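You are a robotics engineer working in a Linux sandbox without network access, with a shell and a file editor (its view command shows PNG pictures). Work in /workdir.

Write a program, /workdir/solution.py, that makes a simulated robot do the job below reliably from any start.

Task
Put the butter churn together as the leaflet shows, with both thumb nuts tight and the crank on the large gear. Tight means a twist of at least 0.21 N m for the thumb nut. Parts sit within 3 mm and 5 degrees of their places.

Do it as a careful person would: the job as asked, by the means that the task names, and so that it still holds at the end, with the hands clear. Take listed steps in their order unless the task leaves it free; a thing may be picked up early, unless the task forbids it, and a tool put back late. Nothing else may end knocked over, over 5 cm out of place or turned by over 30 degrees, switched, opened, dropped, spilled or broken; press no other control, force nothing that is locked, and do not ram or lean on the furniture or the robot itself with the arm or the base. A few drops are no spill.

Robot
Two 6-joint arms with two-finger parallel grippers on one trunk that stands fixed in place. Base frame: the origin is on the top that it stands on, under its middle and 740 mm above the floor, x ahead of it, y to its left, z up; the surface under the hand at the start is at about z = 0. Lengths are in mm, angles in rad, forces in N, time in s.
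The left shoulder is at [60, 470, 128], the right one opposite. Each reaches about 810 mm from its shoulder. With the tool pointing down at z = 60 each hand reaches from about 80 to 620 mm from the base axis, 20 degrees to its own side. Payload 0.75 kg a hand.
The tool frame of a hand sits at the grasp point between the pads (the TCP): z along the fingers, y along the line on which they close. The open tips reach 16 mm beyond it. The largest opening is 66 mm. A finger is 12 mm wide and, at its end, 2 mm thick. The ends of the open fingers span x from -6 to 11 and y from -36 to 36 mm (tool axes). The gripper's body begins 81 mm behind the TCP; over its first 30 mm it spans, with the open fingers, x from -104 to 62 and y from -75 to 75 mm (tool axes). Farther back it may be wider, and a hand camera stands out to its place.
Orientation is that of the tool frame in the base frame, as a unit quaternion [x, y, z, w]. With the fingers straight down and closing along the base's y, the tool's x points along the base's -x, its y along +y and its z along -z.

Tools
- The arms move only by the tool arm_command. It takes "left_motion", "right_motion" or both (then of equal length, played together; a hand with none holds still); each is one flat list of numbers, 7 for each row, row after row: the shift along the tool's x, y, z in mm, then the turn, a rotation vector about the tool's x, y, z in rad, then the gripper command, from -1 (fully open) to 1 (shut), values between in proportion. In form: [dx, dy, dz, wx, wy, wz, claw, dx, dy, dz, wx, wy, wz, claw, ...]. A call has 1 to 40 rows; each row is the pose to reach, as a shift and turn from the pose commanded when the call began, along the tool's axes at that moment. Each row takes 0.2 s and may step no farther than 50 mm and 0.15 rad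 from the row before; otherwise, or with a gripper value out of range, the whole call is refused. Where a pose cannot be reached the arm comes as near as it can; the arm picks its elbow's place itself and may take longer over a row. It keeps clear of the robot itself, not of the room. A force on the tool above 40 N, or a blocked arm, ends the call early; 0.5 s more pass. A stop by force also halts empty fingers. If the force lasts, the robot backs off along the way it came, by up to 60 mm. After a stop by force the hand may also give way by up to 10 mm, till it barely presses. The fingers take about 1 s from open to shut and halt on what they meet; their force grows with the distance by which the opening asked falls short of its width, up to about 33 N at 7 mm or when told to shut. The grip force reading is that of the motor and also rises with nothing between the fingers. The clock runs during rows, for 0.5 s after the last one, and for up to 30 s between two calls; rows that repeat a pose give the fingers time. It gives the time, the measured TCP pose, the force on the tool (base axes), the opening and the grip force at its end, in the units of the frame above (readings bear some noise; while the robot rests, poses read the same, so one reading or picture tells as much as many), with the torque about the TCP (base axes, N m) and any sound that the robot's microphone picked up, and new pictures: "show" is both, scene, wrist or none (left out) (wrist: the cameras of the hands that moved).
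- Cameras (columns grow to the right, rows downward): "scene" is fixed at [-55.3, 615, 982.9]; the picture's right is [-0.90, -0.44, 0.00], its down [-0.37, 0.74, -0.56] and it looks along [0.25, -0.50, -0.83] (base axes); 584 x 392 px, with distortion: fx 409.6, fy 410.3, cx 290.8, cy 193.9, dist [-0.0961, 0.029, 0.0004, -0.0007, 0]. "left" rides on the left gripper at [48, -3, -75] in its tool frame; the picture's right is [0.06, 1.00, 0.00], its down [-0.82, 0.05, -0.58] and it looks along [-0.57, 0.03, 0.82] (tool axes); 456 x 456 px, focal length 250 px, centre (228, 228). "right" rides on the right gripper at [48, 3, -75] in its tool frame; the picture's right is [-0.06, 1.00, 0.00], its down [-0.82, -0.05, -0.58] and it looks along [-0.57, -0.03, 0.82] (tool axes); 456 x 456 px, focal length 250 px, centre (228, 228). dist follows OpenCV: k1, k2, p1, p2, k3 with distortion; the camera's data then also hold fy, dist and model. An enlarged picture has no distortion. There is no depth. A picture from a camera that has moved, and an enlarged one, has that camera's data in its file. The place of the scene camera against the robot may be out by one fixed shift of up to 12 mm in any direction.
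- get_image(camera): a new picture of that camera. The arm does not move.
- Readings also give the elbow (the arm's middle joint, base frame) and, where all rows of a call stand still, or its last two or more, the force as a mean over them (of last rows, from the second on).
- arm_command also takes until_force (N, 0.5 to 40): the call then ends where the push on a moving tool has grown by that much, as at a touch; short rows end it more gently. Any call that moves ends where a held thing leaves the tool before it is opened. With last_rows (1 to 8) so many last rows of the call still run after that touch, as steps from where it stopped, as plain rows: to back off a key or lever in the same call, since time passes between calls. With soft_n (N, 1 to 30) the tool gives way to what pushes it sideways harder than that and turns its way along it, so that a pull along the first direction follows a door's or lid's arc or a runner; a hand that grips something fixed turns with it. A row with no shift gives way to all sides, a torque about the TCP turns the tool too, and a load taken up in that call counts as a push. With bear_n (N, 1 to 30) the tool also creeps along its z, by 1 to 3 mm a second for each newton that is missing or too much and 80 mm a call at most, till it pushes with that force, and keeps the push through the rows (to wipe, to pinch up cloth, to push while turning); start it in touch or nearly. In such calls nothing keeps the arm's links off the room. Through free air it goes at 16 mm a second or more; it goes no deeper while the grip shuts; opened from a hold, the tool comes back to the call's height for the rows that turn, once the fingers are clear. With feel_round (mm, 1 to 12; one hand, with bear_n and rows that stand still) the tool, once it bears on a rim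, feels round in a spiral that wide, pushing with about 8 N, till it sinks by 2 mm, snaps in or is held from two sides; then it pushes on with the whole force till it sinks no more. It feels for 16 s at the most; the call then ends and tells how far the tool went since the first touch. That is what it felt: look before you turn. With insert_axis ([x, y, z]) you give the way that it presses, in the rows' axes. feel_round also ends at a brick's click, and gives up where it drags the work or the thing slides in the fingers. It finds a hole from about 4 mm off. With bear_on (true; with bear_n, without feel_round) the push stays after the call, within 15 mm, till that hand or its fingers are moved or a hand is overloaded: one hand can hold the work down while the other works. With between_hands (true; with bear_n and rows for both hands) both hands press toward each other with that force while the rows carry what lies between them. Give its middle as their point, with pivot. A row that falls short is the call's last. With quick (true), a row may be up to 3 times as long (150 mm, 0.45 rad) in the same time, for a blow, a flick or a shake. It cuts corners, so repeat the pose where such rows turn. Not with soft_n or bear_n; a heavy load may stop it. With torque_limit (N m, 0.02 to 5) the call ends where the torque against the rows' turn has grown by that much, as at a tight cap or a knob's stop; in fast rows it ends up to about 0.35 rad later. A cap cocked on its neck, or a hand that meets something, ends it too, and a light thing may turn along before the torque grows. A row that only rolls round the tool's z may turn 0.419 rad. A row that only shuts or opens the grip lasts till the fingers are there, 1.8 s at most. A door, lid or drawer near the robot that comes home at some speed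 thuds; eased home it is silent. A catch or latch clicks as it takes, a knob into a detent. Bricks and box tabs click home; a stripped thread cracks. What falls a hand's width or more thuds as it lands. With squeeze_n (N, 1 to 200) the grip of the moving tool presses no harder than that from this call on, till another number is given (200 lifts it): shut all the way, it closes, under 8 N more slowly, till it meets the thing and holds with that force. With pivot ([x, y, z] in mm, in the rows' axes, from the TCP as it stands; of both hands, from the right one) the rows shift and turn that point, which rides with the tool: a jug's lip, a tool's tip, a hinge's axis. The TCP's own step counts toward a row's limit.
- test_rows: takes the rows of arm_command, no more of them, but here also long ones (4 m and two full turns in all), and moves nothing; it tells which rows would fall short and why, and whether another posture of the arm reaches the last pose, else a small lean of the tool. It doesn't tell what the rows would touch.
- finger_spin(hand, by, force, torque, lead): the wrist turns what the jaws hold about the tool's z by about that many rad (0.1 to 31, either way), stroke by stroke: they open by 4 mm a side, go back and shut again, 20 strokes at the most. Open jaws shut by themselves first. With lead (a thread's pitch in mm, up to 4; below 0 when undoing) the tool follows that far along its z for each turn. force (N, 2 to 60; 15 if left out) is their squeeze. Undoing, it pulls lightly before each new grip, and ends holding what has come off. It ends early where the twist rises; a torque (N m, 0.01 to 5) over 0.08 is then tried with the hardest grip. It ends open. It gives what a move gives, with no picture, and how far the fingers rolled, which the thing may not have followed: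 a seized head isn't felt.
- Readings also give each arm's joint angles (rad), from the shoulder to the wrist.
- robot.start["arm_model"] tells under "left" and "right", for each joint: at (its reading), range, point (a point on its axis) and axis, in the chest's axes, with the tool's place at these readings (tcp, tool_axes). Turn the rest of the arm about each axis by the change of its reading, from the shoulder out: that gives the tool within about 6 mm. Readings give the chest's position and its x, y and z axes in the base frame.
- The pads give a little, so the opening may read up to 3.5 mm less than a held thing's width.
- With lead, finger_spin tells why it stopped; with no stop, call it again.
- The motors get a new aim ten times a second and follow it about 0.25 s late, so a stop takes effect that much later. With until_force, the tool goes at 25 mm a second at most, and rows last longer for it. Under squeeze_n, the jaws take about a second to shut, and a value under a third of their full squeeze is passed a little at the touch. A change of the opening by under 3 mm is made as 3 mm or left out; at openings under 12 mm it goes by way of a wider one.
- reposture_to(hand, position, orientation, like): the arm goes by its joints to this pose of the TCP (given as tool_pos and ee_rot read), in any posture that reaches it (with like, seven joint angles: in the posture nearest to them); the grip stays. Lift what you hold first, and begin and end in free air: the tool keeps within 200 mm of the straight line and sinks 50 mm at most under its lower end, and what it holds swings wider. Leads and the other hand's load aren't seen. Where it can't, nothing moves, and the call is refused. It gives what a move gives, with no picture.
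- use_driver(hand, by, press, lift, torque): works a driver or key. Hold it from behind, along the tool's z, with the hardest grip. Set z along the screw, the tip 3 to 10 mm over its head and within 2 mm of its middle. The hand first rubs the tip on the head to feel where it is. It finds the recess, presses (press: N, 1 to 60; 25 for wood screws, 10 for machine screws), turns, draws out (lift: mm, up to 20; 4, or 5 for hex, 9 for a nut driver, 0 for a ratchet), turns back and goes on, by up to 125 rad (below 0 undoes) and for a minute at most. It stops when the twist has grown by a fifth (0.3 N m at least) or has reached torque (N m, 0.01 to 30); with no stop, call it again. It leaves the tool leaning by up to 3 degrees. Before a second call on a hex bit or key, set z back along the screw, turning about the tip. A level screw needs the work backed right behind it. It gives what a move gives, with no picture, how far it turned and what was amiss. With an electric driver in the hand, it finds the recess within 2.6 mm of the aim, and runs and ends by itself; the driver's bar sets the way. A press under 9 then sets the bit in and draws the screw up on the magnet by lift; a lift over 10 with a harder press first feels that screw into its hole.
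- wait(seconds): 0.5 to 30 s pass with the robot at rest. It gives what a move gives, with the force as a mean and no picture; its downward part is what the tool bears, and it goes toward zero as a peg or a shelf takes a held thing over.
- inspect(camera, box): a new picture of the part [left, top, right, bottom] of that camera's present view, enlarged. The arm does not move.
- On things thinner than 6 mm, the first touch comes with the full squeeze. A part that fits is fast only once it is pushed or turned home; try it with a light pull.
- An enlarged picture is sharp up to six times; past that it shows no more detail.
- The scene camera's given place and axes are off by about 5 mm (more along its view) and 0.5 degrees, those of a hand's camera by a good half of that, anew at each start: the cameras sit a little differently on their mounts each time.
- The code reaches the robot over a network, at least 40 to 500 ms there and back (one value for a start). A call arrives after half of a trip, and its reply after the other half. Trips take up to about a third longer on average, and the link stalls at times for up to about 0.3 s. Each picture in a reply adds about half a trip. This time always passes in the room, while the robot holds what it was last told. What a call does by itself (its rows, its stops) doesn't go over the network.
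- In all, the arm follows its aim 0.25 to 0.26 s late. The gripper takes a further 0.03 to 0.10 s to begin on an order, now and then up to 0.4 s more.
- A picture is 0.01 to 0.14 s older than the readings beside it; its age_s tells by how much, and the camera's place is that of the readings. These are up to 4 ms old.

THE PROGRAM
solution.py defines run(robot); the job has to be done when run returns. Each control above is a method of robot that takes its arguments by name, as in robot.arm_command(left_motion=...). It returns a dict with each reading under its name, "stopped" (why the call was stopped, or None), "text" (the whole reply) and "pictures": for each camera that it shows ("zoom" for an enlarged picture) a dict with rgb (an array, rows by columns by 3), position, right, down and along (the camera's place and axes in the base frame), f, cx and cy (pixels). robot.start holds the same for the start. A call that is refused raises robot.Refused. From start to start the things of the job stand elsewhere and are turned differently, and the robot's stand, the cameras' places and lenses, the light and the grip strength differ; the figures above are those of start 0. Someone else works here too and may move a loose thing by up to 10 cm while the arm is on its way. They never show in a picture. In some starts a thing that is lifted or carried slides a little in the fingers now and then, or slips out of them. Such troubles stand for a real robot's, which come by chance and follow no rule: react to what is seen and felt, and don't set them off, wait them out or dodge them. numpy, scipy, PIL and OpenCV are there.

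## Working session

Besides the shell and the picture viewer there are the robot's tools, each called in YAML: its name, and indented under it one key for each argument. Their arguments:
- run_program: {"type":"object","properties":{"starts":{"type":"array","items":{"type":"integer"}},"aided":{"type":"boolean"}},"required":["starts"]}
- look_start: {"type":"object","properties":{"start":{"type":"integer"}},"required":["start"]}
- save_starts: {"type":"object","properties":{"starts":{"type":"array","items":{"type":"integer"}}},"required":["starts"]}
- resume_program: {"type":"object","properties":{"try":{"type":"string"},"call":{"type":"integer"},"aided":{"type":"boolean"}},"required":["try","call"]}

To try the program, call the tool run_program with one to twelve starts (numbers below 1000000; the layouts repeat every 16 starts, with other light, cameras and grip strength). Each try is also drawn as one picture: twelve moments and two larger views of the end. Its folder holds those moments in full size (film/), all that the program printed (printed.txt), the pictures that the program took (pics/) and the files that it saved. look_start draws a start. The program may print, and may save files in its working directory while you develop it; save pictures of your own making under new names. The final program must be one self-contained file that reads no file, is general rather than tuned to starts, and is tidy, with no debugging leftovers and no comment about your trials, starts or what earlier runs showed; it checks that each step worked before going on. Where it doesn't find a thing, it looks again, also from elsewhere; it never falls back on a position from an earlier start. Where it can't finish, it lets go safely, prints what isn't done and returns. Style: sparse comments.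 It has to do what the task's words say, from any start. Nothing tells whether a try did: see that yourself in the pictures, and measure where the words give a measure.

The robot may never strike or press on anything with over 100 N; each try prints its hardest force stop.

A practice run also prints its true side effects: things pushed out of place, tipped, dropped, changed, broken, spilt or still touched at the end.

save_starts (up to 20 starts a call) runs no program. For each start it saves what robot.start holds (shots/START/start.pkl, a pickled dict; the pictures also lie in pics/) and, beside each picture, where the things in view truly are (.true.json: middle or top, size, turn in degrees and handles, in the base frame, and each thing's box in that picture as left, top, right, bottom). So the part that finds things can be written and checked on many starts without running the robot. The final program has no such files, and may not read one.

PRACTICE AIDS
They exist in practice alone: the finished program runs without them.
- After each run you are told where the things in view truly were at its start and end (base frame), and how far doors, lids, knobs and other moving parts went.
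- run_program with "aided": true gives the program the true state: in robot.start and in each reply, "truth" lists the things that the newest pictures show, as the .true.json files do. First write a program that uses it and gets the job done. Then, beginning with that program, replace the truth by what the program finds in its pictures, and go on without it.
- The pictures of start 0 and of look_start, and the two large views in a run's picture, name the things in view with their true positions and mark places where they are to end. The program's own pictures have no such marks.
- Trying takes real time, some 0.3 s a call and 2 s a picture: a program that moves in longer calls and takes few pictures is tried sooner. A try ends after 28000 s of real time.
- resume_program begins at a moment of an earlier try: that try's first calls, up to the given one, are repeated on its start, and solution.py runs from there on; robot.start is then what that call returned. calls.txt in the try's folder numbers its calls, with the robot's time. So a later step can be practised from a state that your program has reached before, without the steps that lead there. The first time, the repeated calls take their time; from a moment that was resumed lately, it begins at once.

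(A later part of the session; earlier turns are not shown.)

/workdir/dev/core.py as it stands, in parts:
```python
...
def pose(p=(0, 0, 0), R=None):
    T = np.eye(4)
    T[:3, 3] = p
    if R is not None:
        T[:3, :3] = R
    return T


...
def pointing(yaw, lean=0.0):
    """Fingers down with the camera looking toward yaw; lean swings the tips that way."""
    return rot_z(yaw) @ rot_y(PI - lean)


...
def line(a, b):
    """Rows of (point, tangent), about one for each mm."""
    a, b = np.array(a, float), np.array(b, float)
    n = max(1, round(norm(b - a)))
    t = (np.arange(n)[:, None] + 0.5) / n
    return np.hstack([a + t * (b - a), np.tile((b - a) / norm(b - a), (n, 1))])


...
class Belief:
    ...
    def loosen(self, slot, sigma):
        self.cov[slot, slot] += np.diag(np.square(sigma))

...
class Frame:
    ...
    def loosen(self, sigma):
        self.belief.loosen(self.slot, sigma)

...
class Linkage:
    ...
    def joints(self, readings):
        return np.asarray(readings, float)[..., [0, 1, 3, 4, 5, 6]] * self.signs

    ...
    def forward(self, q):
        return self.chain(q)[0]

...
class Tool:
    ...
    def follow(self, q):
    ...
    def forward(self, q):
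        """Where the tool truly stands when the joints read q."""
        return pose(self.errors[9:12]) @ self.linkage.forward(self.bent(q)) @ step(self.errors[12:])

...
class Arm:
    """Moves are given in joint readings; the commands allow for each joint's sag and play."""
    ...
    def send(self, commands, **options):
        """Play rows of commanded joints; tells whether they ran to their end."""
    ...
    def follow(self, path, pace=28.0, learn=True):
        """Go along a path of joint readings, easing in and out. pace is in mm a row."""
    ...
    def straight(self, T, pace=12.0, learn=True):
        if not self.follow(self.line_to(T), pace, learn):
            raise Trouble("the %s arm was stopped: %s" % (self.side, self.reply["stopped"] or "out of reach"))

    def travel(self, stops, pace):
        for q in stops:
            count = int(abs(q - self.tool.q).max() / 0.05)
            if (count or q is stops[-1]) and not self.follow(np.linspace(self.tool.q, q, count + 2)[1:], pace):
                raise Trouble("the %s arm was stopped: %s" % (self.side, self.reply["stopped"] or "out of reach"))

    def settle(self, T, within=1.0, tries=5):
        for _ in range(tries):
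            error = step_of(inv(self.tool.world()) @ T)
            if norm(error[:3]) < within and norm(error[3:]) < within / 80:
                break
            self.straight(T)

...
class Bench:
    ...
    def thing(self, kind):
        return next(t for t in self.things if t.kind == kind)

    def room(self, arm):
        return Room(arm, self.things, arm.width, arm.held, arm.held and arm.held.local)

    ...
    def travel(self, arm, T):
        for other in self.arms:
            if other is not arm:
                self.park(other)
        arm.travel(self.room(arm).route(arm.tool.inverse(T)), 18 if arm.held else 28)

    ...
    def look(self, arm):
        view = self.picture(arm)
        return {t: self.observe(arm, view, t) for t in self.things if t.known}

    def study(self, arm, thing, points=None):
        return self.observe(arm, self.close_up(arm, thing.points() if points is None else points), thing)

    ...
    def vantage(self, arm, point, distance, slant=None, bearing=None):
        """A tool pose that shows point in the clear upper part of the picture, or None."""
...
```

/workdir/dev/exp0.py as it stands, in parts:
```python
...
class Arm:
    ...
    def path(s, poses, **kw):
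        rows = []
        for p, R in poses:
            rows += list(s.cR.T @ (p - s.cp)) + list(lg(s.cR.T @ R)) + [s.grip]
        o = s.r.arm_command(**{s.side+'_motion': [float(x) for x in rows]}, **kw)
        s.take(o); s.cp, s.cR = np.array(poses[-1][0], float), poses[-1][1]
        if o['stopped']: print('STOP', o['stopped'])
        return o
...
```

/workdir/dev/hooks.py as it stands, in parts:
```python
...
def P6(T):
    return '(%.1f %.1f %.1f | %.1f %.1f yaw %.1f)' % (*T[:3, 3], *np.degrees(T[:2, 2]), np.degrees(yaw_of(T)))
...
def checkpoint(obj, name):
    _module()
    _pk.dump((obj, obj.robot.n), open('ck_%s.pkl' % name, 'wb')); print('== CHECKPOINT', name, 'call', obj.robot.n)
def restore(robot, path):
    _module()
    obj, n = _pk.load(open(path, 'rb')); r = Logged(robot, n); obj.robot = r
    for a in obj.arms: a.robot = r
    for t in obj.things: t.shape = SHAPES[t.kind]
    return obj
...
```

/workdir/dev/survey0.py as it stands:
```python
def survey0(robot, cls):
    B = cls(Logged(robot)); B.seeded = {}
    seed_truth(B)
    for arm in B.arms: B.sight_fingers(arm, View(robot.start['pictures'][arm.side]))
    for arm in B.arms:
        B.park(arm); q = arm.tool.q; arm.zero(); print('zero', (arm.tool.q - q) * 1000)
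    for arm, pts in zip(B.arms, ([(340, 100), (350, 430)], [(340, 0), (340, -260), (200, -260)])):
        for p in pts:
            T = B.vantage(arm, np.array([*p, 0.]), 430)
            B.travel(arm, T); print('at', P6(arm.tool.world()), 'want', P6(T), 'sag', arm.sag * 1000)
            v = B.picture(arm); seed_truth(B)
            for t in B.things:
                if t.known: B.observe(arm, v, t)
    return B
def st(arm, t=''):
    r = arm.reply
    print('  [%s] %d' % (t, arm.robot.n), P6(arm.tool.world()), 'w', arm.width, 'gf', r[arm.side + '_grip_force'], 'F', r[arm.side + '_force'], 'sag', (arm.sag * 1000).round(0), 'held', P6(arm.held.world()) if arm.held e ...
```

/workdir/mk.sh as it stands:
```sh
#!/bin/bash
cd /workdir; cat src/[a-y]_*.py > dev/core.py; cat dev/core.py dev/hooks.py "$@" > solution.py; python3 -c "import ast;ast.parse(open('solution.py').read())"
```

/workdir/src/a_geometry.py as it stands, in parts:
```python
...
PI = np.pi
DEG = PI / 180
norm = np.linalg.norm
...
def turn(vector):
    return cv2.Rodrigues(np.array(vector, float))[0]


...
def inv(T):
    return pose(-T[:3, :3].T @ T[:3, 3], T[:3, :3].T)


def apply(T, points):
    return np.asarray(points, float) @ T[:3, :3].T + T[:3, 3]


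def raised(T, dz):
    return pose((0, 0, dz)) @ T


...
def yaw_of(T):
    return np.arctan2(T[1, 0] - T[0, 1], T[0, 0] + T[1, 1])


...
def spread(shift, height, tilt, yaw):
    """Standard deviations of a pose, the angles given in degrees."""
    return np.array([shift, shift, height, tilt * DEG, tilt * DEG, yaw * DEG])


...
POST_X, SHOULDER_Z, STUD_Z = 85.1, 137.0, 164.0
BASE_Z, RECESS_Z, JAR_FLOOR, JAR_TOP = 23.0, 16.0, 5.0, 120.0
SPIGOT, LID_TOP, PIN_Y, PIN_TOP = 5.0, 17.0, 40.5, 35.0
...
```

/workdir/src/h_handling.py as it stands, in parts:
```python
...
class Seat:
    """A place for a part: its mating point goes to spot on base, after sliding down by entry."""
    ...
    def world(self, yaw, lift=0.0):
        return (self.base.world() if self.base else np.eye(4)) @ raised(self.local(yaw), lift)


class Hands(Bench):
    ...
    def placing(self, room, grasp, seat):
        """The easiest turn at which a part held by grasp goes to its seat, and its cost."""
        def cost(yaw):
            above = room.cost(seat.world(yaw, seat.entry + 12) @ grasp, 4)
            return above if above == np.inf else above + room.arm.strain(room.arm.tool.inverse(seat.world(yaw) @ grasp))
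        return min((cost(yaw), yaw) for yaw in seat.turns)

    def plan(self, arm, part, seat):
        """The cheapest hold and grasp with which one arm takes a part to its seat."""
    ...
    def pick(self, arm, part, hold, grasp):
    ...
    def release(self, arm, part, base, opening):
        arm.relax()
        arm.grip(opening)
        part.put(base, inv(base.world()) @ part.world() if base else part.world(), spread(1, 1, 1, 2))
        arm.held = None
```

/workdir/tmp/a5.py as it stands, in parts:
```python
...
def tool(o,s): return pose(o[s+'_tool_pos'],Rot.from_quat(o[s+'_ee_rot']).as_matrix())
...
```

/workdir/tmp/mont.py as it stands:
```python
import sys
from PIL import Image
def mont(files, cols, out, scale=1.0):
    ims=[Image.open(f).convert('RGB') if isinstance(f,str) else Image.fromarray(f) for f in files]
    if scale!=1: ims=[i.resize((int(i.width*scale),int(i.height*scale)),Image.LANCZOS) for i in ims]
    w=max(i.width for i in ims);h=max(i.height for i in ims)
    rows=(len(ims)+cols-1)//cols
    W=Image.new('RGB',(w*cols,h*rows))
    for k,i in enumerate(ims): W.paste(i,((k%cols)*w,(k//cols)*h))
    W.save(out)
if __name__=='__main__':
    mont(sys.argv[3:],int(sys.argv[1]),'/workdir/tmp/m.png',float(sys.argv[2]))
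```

View /workdir/tmp/m.png

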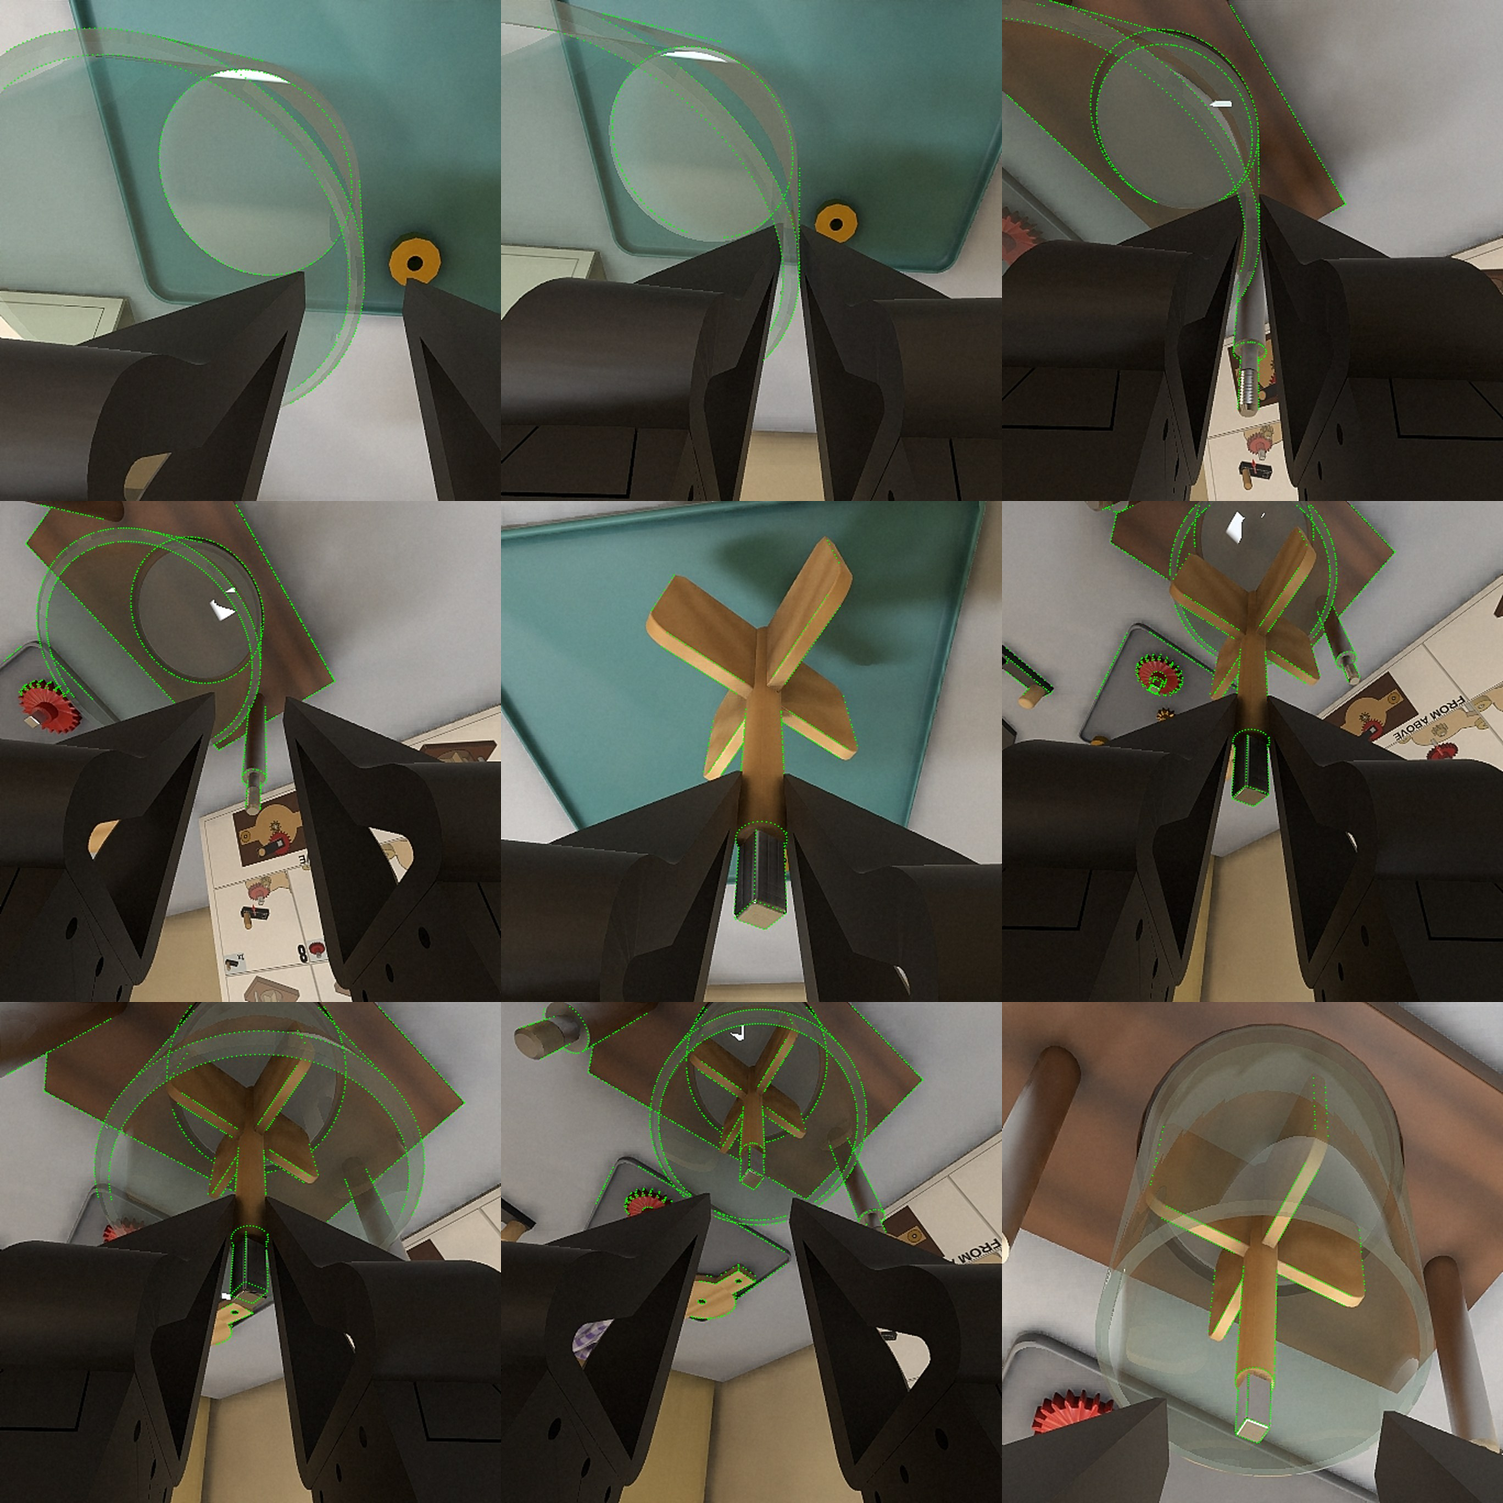

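```bash
cd /workdir; sed -i 's/JAR_FLOOR, JAR_TOP = 23.0, 16.0, 5.0/JAR_FLOOR, JAR_TOP = 23.0, 16.0, 6.0/' src/a_geometry.py
cat >> src/h_handling.py <<'E'

    def offset(self, arm, seat, yaw, q=None):
        """How far the held part's mating point is from its seat: x, y, height and turn."""
        T = inv(seat.world(yaw) @ seat.mate) @ arm.tool.forward(arm.tool.q if q is None else q) @ arm.held.local @ seat.mate
        return np.r_[T[:3, 3], yaw_of(T)]

    def posture(self, arm, seat, yaw, wanted):
        """The joints that give a wanted offset with the waist and the elbow left as they are."""
        q, free = arm.tool.q.copy(), np.eye(6)[[1, 3, 4, 5]]
        for _ in range(3):
            now = self.offset(arm, seat, yaw, q)
            rates = np.array([self.offset(arm, seat, yaw, q + 1e-4 * joint) - now for joint in free]) * 1e4
            q += np.linalg.solve(rates.T, wanted - now) @ free
        return q

    def aim(self, arm, seat, yaw, wanted, within):
        """Nudge the wrist till a dip of the shoulder alone would give the wanted offset."""
        levers = np.array([0, 0, 0, 200, 200, 0.5 * arm.held.shape.radius])
        for _ in range(9):
            q = self.posture(arm, seat, yaw, wanted)
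            miss = (q - arm.tool.q) * levers
            if norm(miss) < within:
                break
            arm.follow([np.where(abs(miss) > within / 2, q, arm.tool.q)])

    def dip(self, arm, seat, yaw, height, learn=False):
        q = arm.tool.q.copy()
        q[1] = self.posture(arm, seat, yaw, (0, 0, height, 0))[1]
        arm.follow([q], 2, learn)
        return self.offset(arm, seat, yaw)[2]
E
cat >> dev/hooks.py <<'E'
MOVES = []
_follow0 = Arm.follow
def _follow(self, path, pace=28.0, learn=True):
    q0, c0, s0 = self.tool.q.copy(), self.command.copy(), self.sag.copy()
    r = _follow0(self, path, pace, learn)
    MOVES.append((self.side, self.robot.n, q0, c0, s0, np.array(path[-1]), self.command.copy(), self.tool.q.copy(), learn, self.held.kind if self.held else None))
    _pk.dump(MOVES, open('moves.pkl', 'wb'))
    if VERBOSE: print('      %d want' % self.robot.n, ((path[-1] - q0) * 1000).round(0), 'miss', ((self.tool.q - path[-1]) * 1000).round(1), 'e', ((self.command - self.tool.q) * 1000).round(0))
    return r
VERBOSE = False
Arm.follow = _follow
E
cat > dev/e7.py <<'E'
def run(robot):
    global VERBOSE
    B = restore(robot, '/workdir/runs/011_start0/ck_dasher.pkl')
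    stand, jar, dasher, part = B.thing('stand'), B.thing('jar'), B.thing('dasher'), B.thing('lid')
    arm = B.arms[1]
    seat = Seat(stand, (0, 0, SHOULDER_Z - SPIGOT), 35, (0, PI))
    c, hold, grasp = B.plan(arm, part, seat); print('plan', c, P6(grasp))
    B.pick(arm, part, hold, grasp); st(arm, 'picked'); print('in hand', P6(inv(part.local)), 'meant', P6(grasp))
    c, yaw = B.placing(B.room(arm), inv(part.local), seat); print(c, yaw)
    at = lambda lift: seat.world(yaw, lift) @ inv(part.local)
    B.travel(arm, at(seat.entry + 20)); st(arm, 'above')
    part.loosen(spread(1, 1, 1, 1)); B.look(arm); print('in hand', P6(inv(part.local)))
    VERBOSE = True
    arm.settle(at(seat.entry + 4), 1.5); B.look(arm); st(arm, 'near')
    checkpoint(B, 'lidnear')
    d = apply(inv(seat.world(yaw)) @ dasher.world(), (0, 0, 145)); print('dasher top', d)
    B.aim(arm, seat, yaw, (d[0], d[1], 34, 0), .4); print(B.offset(arm, seat, yaw))
    print('dip', B.dip(arm, seat, yaw, 30.5), B.offset(arm, seat, yaw)); st(arm); B.look(arm)
    B.aim(arm, seat, yaw, (0, 0, 27, 0), .4); print(B.offset(arm, seat, yaw))
    print('dip', B.dip(arm, seat, yaw, 22), B.offset(arm, seat, yaw)); st(arm); B.look(arm)
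    for h in (16, 10, 4, -2, -5):
        arm.straight(at(h), 4, False); print(h, B.offset(arm, seat, yaw)); st(arm)
    B.look(arm)
    B.release(arm, part, stand, hold.opening); st(arm, 'released'); VERBOSE = False
    arm.straight(raised(arm.tool.world(), 40)); B.look(arm); print(P6(part.local))
    B.travel(arm, B.vantage(arm, apply(stand.world(), (0, 0, 140)), 240, 30 * DEG)); B.look(arm); B.study(arm, part); print(P6(part.local), P6(dasher.local))
    checkpoint(B, part.kind)
E
./mk.sh dev/survey0.py dev/e7.py
```

```text
(no output)
```

resume_program:
  try: "011_start0"
  call: 119
  aided: true

```text
start 0: the program ran to its end; ended at 269 s after 59 calls; force stops 0; side effects: none; picture: runs/012_start0/film.png
truly, at the start (base frame, mm): churn stand middle [304.0, 27.0, 82.0], turned 6.0 degrees; churn jar middle [444.0, 378.0, 64.0], turned -89.0 degrees; churn dasher middle [311.0, 461.0, 77.0], turned 52.0 degrees; churn lid middle [441.0, -282.0, 22.0], turned 81.0 degrees; small gear middle [338.0, -225.0, 14.0], turned -90.0 degrees; large gear middle [298.0, -165.0, 22.0], turned -90.0 degrees; churn crank middle [153.0, -281.0, 22.0], turned -26.0 degrees; thumb nut middle [475.0, 462.0, 12.0], turned -84.0 degrees; thumb nut middle [279.0, -348.0, 12.0], turned -24.0 degrees; churn leaflet middle [613.0, 80.0, 133.0], turned -90.0 degrees; grey prep tray middle [368.0, -240.0, 6.0], turned -90.0 degrees; teal prep tray middle [389.0, 432.0, 6.0], turned -89.0 degrees
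truly, at the end (base frame, mm): churn stand middle [304.0, 27.0, 82.0], turned 6.0 degrees; churn jar middle [304.0, 26.0, 76.0], turned -125.0 degrees; churn dasher middle [303.0, 27.0, 95.0], turned 7.0 degrees; churn lid middle [305.0, 21.0, 173.0], turned -174.0 degrees; small gear middle [338.0, -225.0, 14.0], turned -90.0 degrees; large gear middle [298.0, -165.0, 22.0], turned -90.0 degrees; churn crank middle [153.0, -281.0, 22.0], turned -26.0 degrees; teal prep tray middle [389.0, 432.0, 6.0], turned -89.0 degrees; grey prep tray middle [368.0, -240.0, 6.0], turned -90.0 degrees; churn leaflet middle [613.0, 80.0, 133.0], turned -90.0 degrees
 w 7.0 gf 33.3 F [-1.9, -2.5, 6.0] sag [ -1. -22.  -8.   4.  -4.   0.] held (302.4 27.8 140.3 | -0.2 -0.5 yaw -173.7)
      168 want [ -0.   8.  17.  -3. -17.  -1.] miss [ 0.2 -4.9 -2.9  3.6  1.5 -6.7] e [ -2.  -2.   1.  -5. -13.   7.]
-2 [ 0.76 -0.84  1.91  0.01]
  [] 168 (307.9 -18.9 170.1 | -1.6 12.4 yaw -80.7) w 7.0 gf 33.1 F [-1.9, -3.1, 4.3] sag [ -1. -22.  -8.   4.  -4.   0.] held (302.3 28.0 134.1 | -0.1 -0.4 yaw -173.5)
      169 want [ -0.   5.  12.  -3. -11.   5.] miss [ 0.8 -3.9 -3.6  3.1  0.9 -1.9] e [ -2.  -3.   1.  -5. -12.   7.]
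-5 [ 0.55 -1.21 -1.39  0.  ]
  [] 169 (307.9 -18.6 166.8 | -1.6 12.4 yaw -80.7) w 7.0 gf 32.6 F [-3.6, -3.9, 5.5] sag [ -1. -22.  -8.   4.  -4.   0.] held (302.5 28.4 130.8 | -0.1 -0.4 yaw -173.7)
    170 see r stand f250 n34 q0.76 m0.59 [ 0.35 -0.72 -0.58] [-0.09 -0.06 -0.07]
    170 see r dasher f250 n39 q0.26 m0.27 [-0.07 -0.01  0.05] [ 0.03 -0.07  0.01]
    170 see r lid f250 n220 q0.16 m0.14 [-0.   -0.06 -0.01] [ 0.01 -0.   -0.02]
    170 see r small gear f250 n62 q0.94 m0.49 [-0.03 -0.34 -0.2 ] [0.03 0.06 0.05]
    170 see r large gear f250 n112 q0.90 m0.36 [ 0.01 -0.07 -0.03] [-0.02 -0.05 -0.03]
  [released] 172 (307.8 -18.4 166.9 | -1.7 12.4 yaw -80.3) w 25.9 gf 0.0 F [0.8, 0.3, -1.2] sag [ -1. -22.  -8.   4.  -4.   0.] held None
    174 see r stand f250 n120 q0.51 m0.37 [ 0.03 -0.07 -0.23] [ 0.01  0.01 -0.02]
    174 see r tray f250 n77 q0.94 m0.83 [-0.07  0.71  0.41] [ 0.13 -0.09  0.06]
    174 see r dasher f250 n32 q0.12 m0.06 [ 0.24  0.04 -0.  ] [-0.03  0.1  -0.03]
    174 see r lid f250 n386 q0.40 m0.27 [-1.05  3.7   0.18] [-0.48 -1.08 -0.8 ]
    174 see r nut f250 n33 q0.94 m0.71 [-0.47 -0.15 -0.05] [ 0.03  0.   -0.05]
    174 see r small gear f250 n76 q0.89 m0.40 [-0.01 -0.41 -0.13] [-0.05 -0.03  0.13]
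    174 see r large gear f250 n170 q0.95 m0.31 [-0.02 -0.18 -0.03] [-0.02 -0.11  0.  ]
(-0.8 1.4 130.8 | -0.1 -0.5 yaw -179.7)
    177 see r stand f250 n121 q0.83 m0.50 [-0.85  0.08 -0.28] [0.   0.11 0.03]
    177 see r tray f250 n34 q1.00 m0.42 [-0.04  0.41  0.33] [ 0.05 -0.04  0.07]
    177 see r tray f250 n62 q0.81 m0.64 [ 0.12  0.03 -1.29] [ 0.01 -0.11  0.03]
    177 see r dasher f250 n69 q0.33 m0.14 [ 0.06 -0.02  0.09] [-0.01  0.04  0.01]
    177 see r lid f250 n302 q0.37 m0.30 [-1.73 -2.12  0.81] [ 0.1  -0.65 -2.33]
    178 see r lid f467 n488 q0.27 m0.23 [-2.49 -1.53  1.14] [-0.61 -0.77 -2.83]
(-0.8 1.4 130.8 | -0.1 -0.5 yaw -179.7) (-2.2 -0.5 20.6 | 0.1 -0.2 yaw -0.1)
== CHECKPOINT lid call 178
```

```bash
cd /workdir; grep -v "see . tray\|see r small\|see r large\|see r nut" runs/012_start0/printed.txt | cut -c1-220 | head -90; ls runs/012_start0/*.jpg;  python3 tmp/mont.py 3 0.55 $(ls runs/012_start0/ov*.jpg | tail -n +3 | head -9)
```

```text
plan 5.286521722272077 (0.0 46.3 35.7 | -0.0 -11.9 yaw 90.0)
    125 see r lid f250 n454 q0.98 m0.84 [-2.61 -1.02  0.06] [ 0.02 -0.06 -0.23]
    125 see r crank f250 n86 q0.93 m0.67 [ 0.39 -0.94  1.24] [-0.04  0.2   0.23]
    126 see r lid f251 n458 q1.00 m0.84 [-0.31 -0.21  0.26] [-0.06  0.05 -0.03]
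    130 see r lid f251 n391 q0.98 m0.84 [-0.17 -0.24  0.33] [-0.05 -0.11 -0.12]
    136 see r lid f251 n254 q0.97 m0.82 [ 0.4  -0.18  0.03] [-0.22  0.36  0.67]
  [picked] 136 (392.8 -276.1 71.4 | 11.7 -2.9 yaw 161.6) w 7.0 gf 32.9 F [0.8, -0.1, -6.5] sag [ -1. -14. -11.  -4.   2.  -5.] held (439.3 -284.0 35.3 | -0.2 1.1 yaw 81.3)
in hand (0.0 46.9 36.4 | -0.1 -11.6 yaw 89.9) meant (0.0 46.3 35.7 | -0.0 -11.9 yaw 90.0)
2.335538048567307 3.141592653589793
  [above] 140 (310.4 -17.8 222.9 | -0.8 11.8 yaw -87.1) w 7.0 gf 33.3 F [7.2, 12.8, 2.6] sag [ -1. -24.  -6.   1.  -0.  -1.] held (305.8 29.1 186.7 | -0.3 -0.3 yaw -174.1)
    141 see r lid f250 n258 q0.95 m0.75 [-0.04  0.17 -0.28] [ 0.44  0.55 -0.03]
in hand (-0.3 47.1 36.3 | 0.4 -12.0 yaw 94.9)
      142 want [ -4. -13.  72.  12. -49. -13.] miss [-1.4 -4.7  1.9  1.  -1.2 -1.6] e [ -3. -35.  -2.   6.  -6.  -4.]
      143 want [ 1.  5. -2. -1.  1.  2.] miss [-0.2  2.1 -0.7 -4.8 11.4  1.3] e [  3. -10. -12.  -0.  -4.   2.]
      144 want [  0.  -2.   1.   5. -11.  -1.] miss [  0.1  -3.4  10.7   4.9 -11.6  -7.2] e [ -1. -35. -11.   3.   1.   1.]
      145 want [ -0.   3. -11.  -5.  12.   7.] miss [ 0.7 -3.7  7.7 -6.8 -3.   0.9] e [ -1.  -3. -24.   2.  11.   5.]
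      146 want [-1.  4. -8.  7.  3. -1.] miss [ 0.9  2.6 -2.8  0.9 10.2 -1.5] e [ -2.  -8. -17.   8.  -1.  -2.]
    147 see r lid f250 n254 q0.94 m0.74 [ 0.03  0.03 -0.08] [ 0.03 -0.   -0.02]
  [near] 147 (307.2 -20.4 206.9 | -2.1 11.4 yaw -74.6) w 7.0 gf 33.3 F [-5.5, -8.8, -5.5] sag [ -1. -21. -13.   3.  -2.   2.] held (301.4 26.0 170.2 | 0.4 0.5 yaw -173.6)
== CHECKPOINT lidnear call 147
dasher top [ 2.01  0.93 33.61]
      148 want [0. 0. 0. 1. 1. 4.] miss [-0.6  0.7 -1.9  1.5  6.8  6. ] e [ -1. -22. -11.   7.  -2.   0.]
      149 want [ 0.  0.  0.  0. -5. -6.] miss [ 0.2  0.2 -0.9  2.1 -8.3 -1.7] e [ -1. -22. -11.   0.  -4.  -3.]
      150 want [ 0.  0.  0. -3.  9.  0.] miss [-0.2 -0.5  0.8 -0.8  5.5 -2.2] e [ -1. -21. -12.  -3.  -0.   2.]
      151 want [ 0.  0.  0.  1. -6.  0.] miss [ 0.2 -0.6  0.5  7.  -5.2 -0.1] e [ -1. -21. -12.   0.  -6.   1.]
      152 want [ 0.  0.  0. -7.  5.  4.] miss [ 0.2 -2.2  2.9 -8.2  0.5  2.6] e [ -1. -19. -15.   2.   5.   3.]
      153 want [ 0.  0.  0.  8. -3.  0.] miss [-0.2  2.  -3.5  0.7 -4.6 -0.1] e [ -1. -23. -10.   7.  -4.  -0.]
      154 want [0. 0. 0. 0. 8. 0.] miss [-0.3  0.5 -0.6  0.3  6.3  0.9] e [ -1. -22. -11.   2.   1.  -1.]
      155 want [ 0.  0.  0.  0. -6.  0.] miss [ 0.7 -0.7 -0.3 -1.   0.6  0.3] e [ -2. -21. -11.   3. -10.  -1.]
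[ 2.3   1.2  39.18 -0.  ]
      156 want [ 0. 16.  0.  0.  0.  0.] miss [-0.5  2.   1.7  0.2 -5.6  0.3] e [ -1.  -8. -13.   2.   3.  -1.]
dip 28.903793396834146 [ 1.01  0.08 28.9  -0.  ]
  [] 156 (308.0 -18.9 198.3 | -2.6 10.7 yaw -67.2) w 7.0 gf 32.9 F [-0.8, -4.4, -1.9] sag [ -1. -21. -11.   2.  -3.  -1.] held (302.2 27.1 161.1 | 1.0 1.2 yaw -174.1)
    157 see r lid f250 n256 q0.93 m0.75 [ 0.02  0.04 -0.06] [ 0.04 -0.03 -0.02]
      158 want [ 0.  0.  0. -3. -3. -5.] miss [ 0.5  3.7 -6.8 -3.7  0.1 -6.4] e [ -2. -25.  -5.   1. -10.   1.]
      159 want [0. 0. 0. 2. 6. 8.] miss [-0.9 -0.8  1.3  5.1  3.6  1.2] e [ -1. -22. -10.   4.   0.   5.]
      160 want [ 0.  0.  0. -3. -5.  0.] miss [ 0.2 -0.3  0.6 -5.1 -8.7  1.5] e [ -1. -22. -10.   1.  -3.   0.]
      161 want [0. 0. 0. 5. 8. 0.] miss [ 0.3 -0.1  0.4  1.3  4.8  0.3] e [ -2. -22. -10.   8.   1.   1.]
      162 want [ 0.  0.  0. -2. -5.  0.] miss [ 0.  -0.3 -3.1 -0.9  2.9  1.3] e [ -1. -22.  -6.  -1. -13.  -0.]
[-0.23  0.25 29.99 -0.  ]
      163 want [ 0. 14.  0.  0.  0.  0.] miss [ 0.  -9.3  3.   0.3 -6.  -1. ] e [ -1.   2. -11.   3.   2.   1.]
dip 26.4949594592985 [-0.75 -0.52 26.49 -0.  ]
  [] 163 (309.6 -18.0 196.1 | -2.5 10.6 yaw -68.5) w 7.0 gf 32.8 F [-1.1, -0.9, 4.2] sag [ -1. -22.  -8.   4.  -4.   0.] held (303.9 27.9 158.7 | 0.9 1.4 yaw -174.1)
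    164 see r lid f250 n256 q0.93 m0.75 [ 0.04  0.05 -0.05] [ 0.03 -0.04  0.01]
      165 want [  0. -35.  98.   1. -90. -16.] miss [ -2.1  -7.6 -10.8   9.3   4.7  -1.5] e [  1. -30.   8.  -0. -16.  -3.]
16 [ 0.11 -1.6  24.42  0.  ]
  [] 165 (308.3 -18.5 192.2 | -1.6 12.9 yaw -80.8) w 7.0 gf 33.2 F [4.6, 7.0, 5.9] sag [ -1. -22.  -8.   4.  -4.   0.] held (302.9 28.8 156.6 | -0.0 -0.9 yaw -173.8)
      166 want [  2.   7.  32.  -9. -25.  -2.] miss [ 1.3 -7.5 -2.9  5.3 -0.5 -4.9] e [  1.   0.   1.  -7. -11.   1.]
10 [ 1.33 -1.69 15.58  0.01]
  [] 166 (307.2 -18.3 183.6 | -1.6 12.6 yaw -81.4) w 7.0 gf 33.3 F [-1.5, -2.7, 6.2] sag [ -1. -22.  -8.   4.  -4.   0.] held (301.7 28.8 147.8 | -0.2 -0.7 yaw -173.5)
      167 want [ -1.   8.  23.  -5. -19.   2.] miss [ 0.4 -7.9  1.7  3.2 -2.4 -2.2] e [-5.  1. -4. -5. -9.  7.]
4 [ 0.74 -0.66  8.11  0.  ]
  [] 167 (307.7 -19.2 176.2 | -1.5 12.5 yaw -81.4) w 7.0 gf 33.3 F [-1.9, -2.5, 6.0] sag [ -1. -22.  -8.   4.  -4.   0.] held (302.4 27.8 140.3 | -0.2 -0.5 yaw -173.7)
      168 want [ -0.   8.  17.  -3. -17.  -1.] miss [ 0.2 -4.9 -2.9  3.6  1.5 -6.7] e [ -2.  -2.   1.  -5. -13.   7.]
-2 [ 0.76 -0.84  1.91  0.01]
  [] 168 (307.9 -18.9 170.1 | -1.6 12.4 yaw -80.7) w 7.0 gf 33.1 F [-1.9, -3.1, 4.3] sag [ -1. -22.  -8.   4.  -4.   0.] held (302.3 28.0 134.1 | -0.1 -0.4 yaw -173.5)
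      169 want [ -0.   5.  12.  -3. -11.   5.] miss [ 0.8 -3.9 -3.6  3.1  0.9 -1.9] e [ -2.  -3.   1.  -5. -12.   7.]
-5 [ 0.55 -1.21 -1.39  0.  ]
  [] 169 (307.9 -18.6 166.8 | -1.6 12.4 yaw -80.7) w 7.0 gf 32.6 F [-3.6, -3.9, 5.5] sag [ -1. -22.  -8.   4.  -4.   0.] held (302.5 28.4 130.8 | -0.1 -0.4 yaw -173.7)
    170 see r stand f250 n34 q0.76 m0.59 [ 0.35 -0.72 -0.58] [-0.09 -0.06 -0.07]
    170 see r dasher f250 n39 q0.26 m0.27 [-0.07 -0.01  0.05] [ 0.03 -0.07  0.01]
    170 see r lid f250 n220 q0.16 m0.14 [-0.   -0.06 -0.01] [ 0.01 -0.   -0.02]
  [released] 172 (307.8 -18.4 166.9 | -1.7 12.4 yaw -80.3) w 25.9 gf 0.0 F [0.8, 0.3, -1.2] sag [ -1. -22.  -8.   4.  -4.   0.] held None
    174 see r stand f250 n120 q0.51 m0.37 [ 0.03 -0.07 -0.23] [ 0.01  0.01 -0.02]
    174 see r dasher f250 n32 q0.12 m0.06 [ 0.24  0.04 -0.  ] [-0.03  0.1  -0.03]
    174 see r lid f250 n386 q0.40 m0.27 [-1.05  3.7   0.18] [-0.48 -1.08 -0.8 ]
(-0.8 1.4 130.8 | -0.1 -0.5 yaw -179.7)
    177 see r stand f250 n121 q0.83 m0.50 [-0.85  0.08 -0.28] [0.   0.11 0.03]
    177 see r dasher f250 n69 q0.33 m0.14 [ 0.06 -0.02  0.09] [-0.01  0.04  0.01]
    177 see r lid f250 n302 q0.37 m0.30 [-1.73 -2.12  0.81] [ 0.1  -0.65 -2.33]
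    178 see r lid f467 n488 q0.27 m0.23 [-2.49 -1.53  1.14] [-0.61 -0.77 -2.83]
(-0.8 1.4 130.8 | -0.1 -0.5 yaw -179.7) (-2.2 -0.5 20.6 | 0.1 -0.2 yaw -0.1)
== CHECKPOINT lid call 178
runs/012_start0/ov0125.jpg
runs/012_start0/ov0126.jpg
runs/012_start0/ov0130.jpg
runs/012_start0/ov0136.jpg
runs/012_start0/ov0141.jpg
runs/012_start0/ov0147.jpg
runs/012_start0/ov0157.jpg
runs/012_start0/ov0164.jpg
runs/012_start0/ov0170.jpg
runs/012_start0/ov0174.jpg
runs/012_start0/ov0177.jpg
runs/012_start0/ov0178.jpg
```

View /workdir/tmp/m.png

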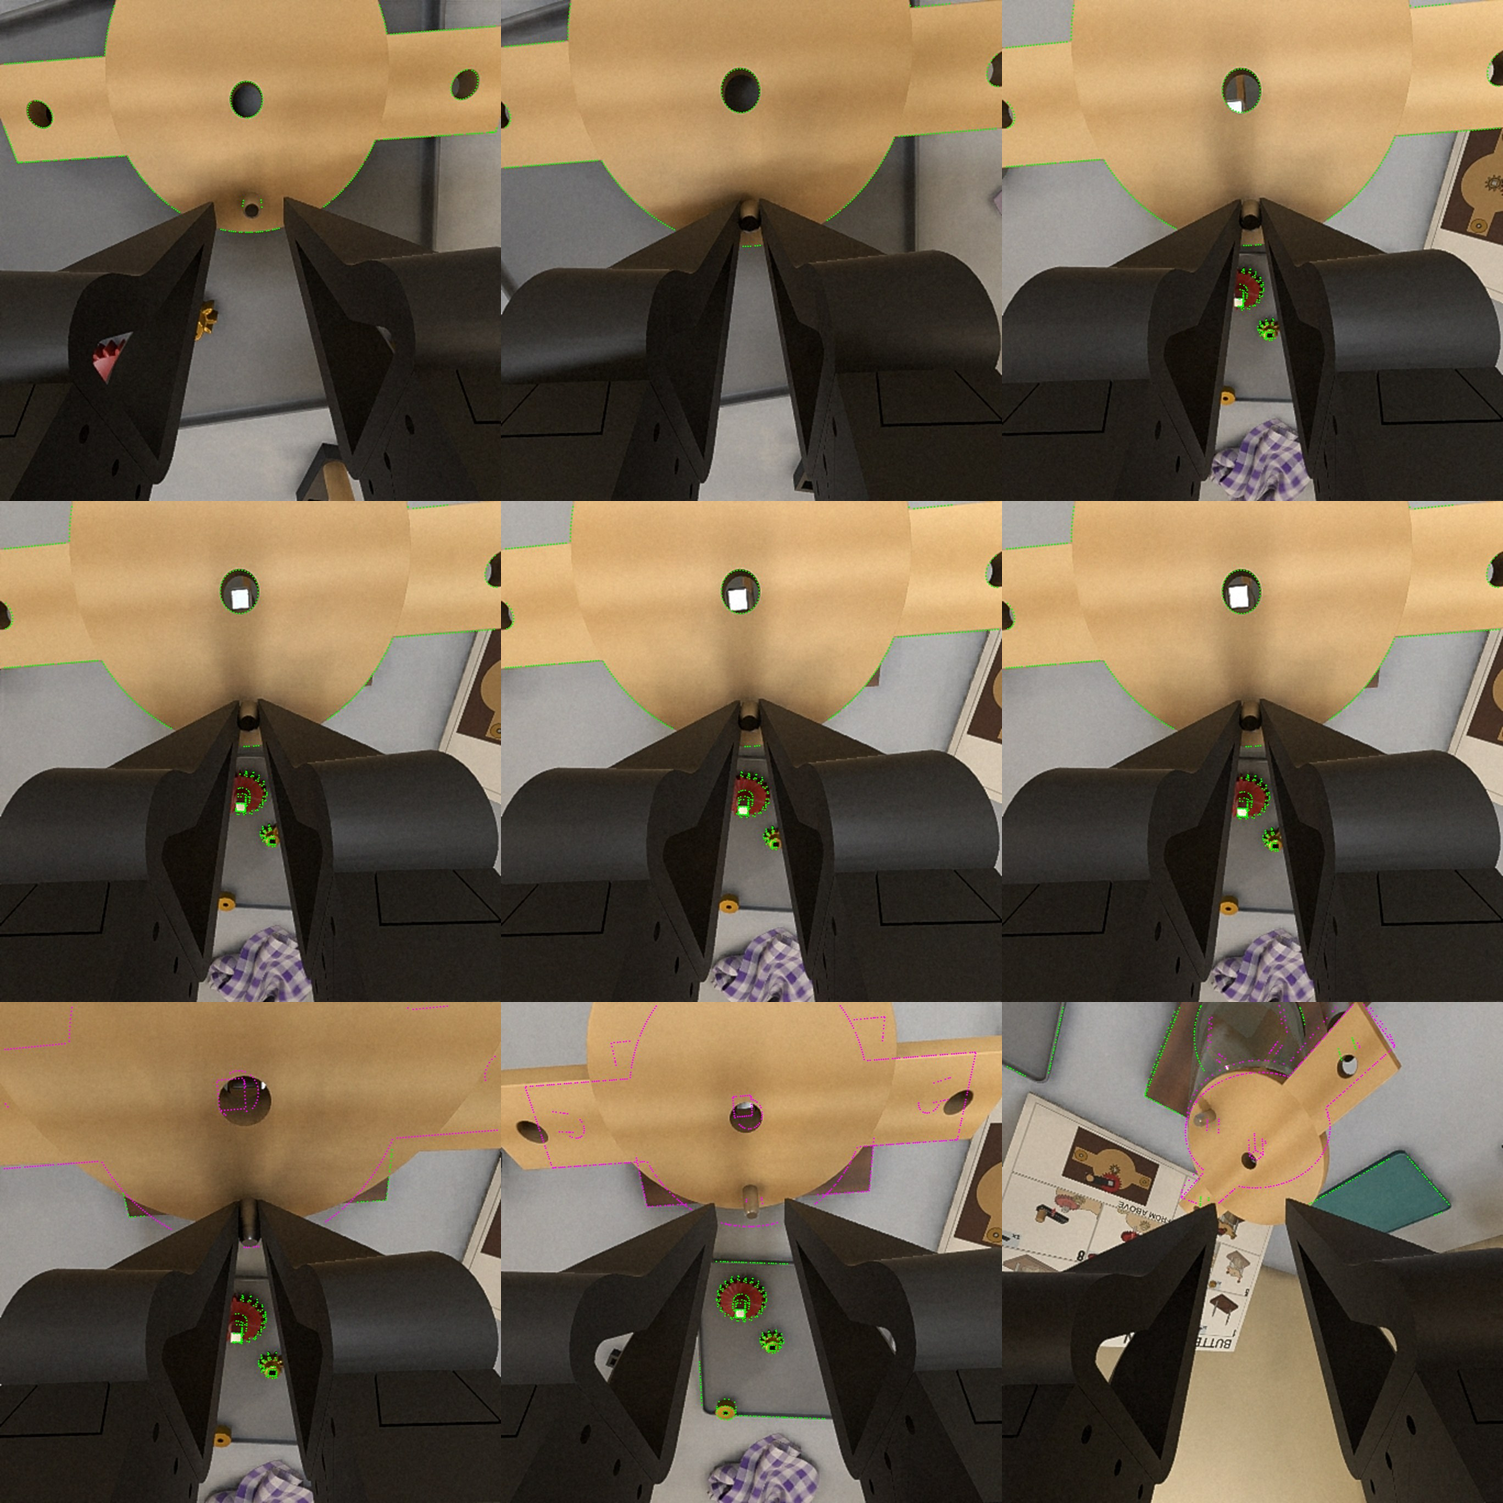

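```bash
cd /workdir; cat > dev/e8.py <<'E'
def run(robot):
    B = restore(robot, '/workdir/runs/011_start0/ck_dasher.pkl')
    arm = B.arms[1]
    B.travel(arm, pose((300, -80, 260), pointing(58 * DEG, 5 * DEG)))
    rng = np.random.default_rng(1); out = []
    raw = lambda: arm.linkage.joints(arm.reply['right_joint angles'])
    c0 = arm.command.copy()
    for mode in ('step', 'ramp'):
        for k in range(110):
            c = arm.command.copy()
            js = [0, 3, 4, 5] if k < 70 else [1, 2]
            d = rng.uniform(-1, 1, 6) * (.008, .03, .016, .014, .018, .012)
            c[js] = c0[js] + d[js]
            a, b = raw(), arm.command.copy()
            arm.send([c, c] if mode == 'step' else list(np.linspace(b, c, 9)[1:]) + [c])
            out.append((mode, b, c, a, raw(), arm.tool.q.copy()))
    _pk.dump((c0, out), open('steps.pkl', 'wb'))
E
./mk.sh dev/survey0.py dev/e8.py
```

```text
(no output)
```

resume_program:
  try: "011_start0"
  call: 119
  aided: true

```text
start 0: the program ran to its end; ended at 556 s after 224 calls; force stops 0; side effects: none; picture: runs/013_start0/film.png
truly, at the start (base frame, mm): churn stand middle [304.0, 27.0, 82.0], turned 6.0 degrees; churn jar middle [444.0, 378.0, 64.0], turned -89.0 degrees; churn dasher middle [311.0, 461.0, 77.0], turned 52.0 degrees; churn lid middle [441.0, -282.0, 22.0], turned 81.0 degrees; small gear middle [338.0, -225.0, 14.0], turned -90.0 degrees; large gear middle [298.0, -165.0, 22.0], turned -90.0 degrees; churn crank middle [153.0, -281.0, 22.0], turned -26.0 degrees; thumb nut middle [475.0, 462.0, 12.0], turned -84.0 degrees; thumb nut middle [279.0, -348.0, 12.0], turned -24.0 degrees; churn leaflet middle [613.0, 80.0, 133.0], turned -90.0 degrees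; grey prep tray middle [368.0, -240.0, 6.0], turned -90.0 degrees; teal prep tray middle [389.0, 432.0, 6.0], turned -89.0 degrees
truly, at the end (base frame, mm): churn stand middle [304.0, 27.0, 82.0], turned 6.0 degrees; churn jar middle [304.0, 26.0, 76.0], turned -125.0 degrees; churn dasher middle [302.0, 26.0, 95.0], turned 6.0 degrees; churn lid middle [441.0, -282.0, 22.0], turned 81.0 degrees; small gear middle [338.0, -225.0, 14.0], turned -90.0 degrees; large gear middle [298.0, -165.0, 22.0], turned -90.0 degrees; churn crank middle [153.0, -281.0, 22.0], turned -26.0 degrees; thumb nut middle [475.0, 462.0, 12.0], turned -84.0 degrees; thumb nut middle [279.0, -348.0, 12.0], turned -24.0 degrees; grey prep tray middle [368.0, -240.0, 6.0], turned -90.0 degrees; teal prep tray middle [389.0, 432.0, 6.0], turned -89.0 degrees; churn leaflet middle [613.0, 80.0, 133.0], turned -90.0 degrees
```

```bash
cd /workdir; cat > tmp/p1.py <<'E'
import pickle,numpy as np,cv2
c0,out=pickle.load(open('runs/013_start0/steps.pkl','rb'))
W=np.full((4*300,6*260,3),255,np.uint8)
def plot(r,c,x,y,sx,sy,t,col=(0,0,0)):
    ox,oy=c*260+130,r*300+150
    cv2.line(W,(ox-125,oy),(ox+125,oy),(180,180,180));cv2.line(W,(ox,oy-140),(ox,oy+140),(180,180,180))
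    for g in range(-40,41,10):
        if abs(g*sx)<125: cv2.line(W,(int(ox+g*sx),oy-3),(int(ox+g*sx),oy+3),(0,0,255))
        if abs(g*sy)<140: cv2.line(W,(ox-3,int(oy+g*sy)),(ox+3,int(oy+g*sy)),(0,0,255))
    for a,b in zip(x,y): cv2.circle(W,(int(ox+a*sx),int(oy-b*sy)),2,col,-1)
    cv2.putText(W,t,(ox-120,oy-130),0,.45,(200,0,0))
for m,mode in enumerate(('step','ramp')):
    O=[o for o in out if o[0]==mode]
    for j in range(6):
        S=O[:70] if j in(0,3,4,5) else O[70:]
        b,c,a,z=[np.array([o[i][j] for o in S])*1000 for i in (1,2,3,4)]
        s=2.2 if j==1 else (7 if j==0 else 3.8)
        plot(2*m,j,c-a,z-a,s,s,f'{mode} j{j} move vs c-q')
        plot(2*m+1,j,c-a,c-z,s,2*s,'e after vs c-q')
cv2.imwrite('tmp/m.png',W)
O=[o for o in out if o[0]=='step'][:70]
print(np.array([(o[4]-c0)[[1,2]]*1000 for o in O]).T.round())
print(np.sort(np.array([o[4][4]*1000 for o in O])))
print(np.sort(np.array([o[4][3]*1000 for o in O])))
print(np.sort(np.array([o[4][0]*1000 for o in O])))
E
python3 tmp/p1.py
```

```text
[[31. 29. 29. 29. 28. 28. 28. 28. 26. 26. 26. 26. 24. 24. 24. 24. 24. 24.
  22. 22. 22. 22. 22. 22. 22. 21. 21. 21. 21. 21. 21. 21. 21. 21. 19. 19.
  19. 19. 19. 19. 19. 19. 19. 19. 17. 19. 17. 17. 17. 17. 17. 17. 17. 17.
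  17. 17. 15. 17. 15. 17. 15. 15. 15. 15. 15. 15. 15. 15. 15. 15.]
 [ 3.  3.  1.  7.  7.  7.  5.  5.  5.  5.  5.  5.  5.  5.  5.  5.  5.  7.
   7.  7.  7.  7.  7.  7.  7.  7.  5.  5.  5.  5.  5.  7.  5.  5.  7.  5.
   5.  5.  8. 10.  8.  8.  8.  8. 10.  8. 10. 10.  8.  7.  8.  8.  8.  8.
   8. 10.  7.  7.  7.  5.  7.  7.  7.  8.  7.  7.  7.  7.  7.  5.]]
[1754. 1756. 1756. 1756. 1758. 1758. 1759. 1759. 1759. 1759. 1759. 1759.
 1761. 1761. 1761. 1761. 1761. 1763. 1763. 1763. 1765. 1765. 1765. 1765.
 1766. 1766. 1766. 1766. 1766. 1766. 1766. 1766. 1766. 1766. 1768. 1768.
 1768. 1768. 1768. 1768. 1770. 1770. 1770. 1772. 1772. 1772. 1772. 1772.
 1773. 1773. 1773. 1775. 1775. 1775. 1777. 1777. 1777. 1778. 1778. 1778.
 1778. 1780. 1782. 1782. 1782. 1782. 1784. 1784. 1787. 1789.]
[ 5.  5.  5.  7.  7.  9.  9.  9.  9. 10. 10. 10. 10. 10. 12. 12. 12. 12.
 12. 14. 14. 14. 16. 16. 16. 16. 16. 17. 17. 17. 17. 17. 19. 19. 19. 19.
 19. 19. 21. 21. 21. 23. 23. 23. 24. 24. 24. 24. 24. 24. 26. 26. 26. 26.
 28. 28. 28. 28. 28. 28. 28. 28. 28. 28. 30. 30. 30. 30. 30. 33.]
[ 986.  988.  988.  988.  988.  990.  990.  990.  990.  990.  990.  990.
  990.  990.  990.  991.  991.  991.  991.  991.  991.  991.  991.  991.
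  991.  991.  991.  993.  993.  993.  993.  993.  993.  993.  993.  993.
  993.  993.  995.  995.  995.  995.  995.  997.  997.  997.  997.  997.
  997.  997.  997.  997.  997.  997.  997.  997.  997.  997.  997.  998.
  998.  998.  998. 1000. 1000. 1000. 1000. 1000. 1000. 1002.]
```

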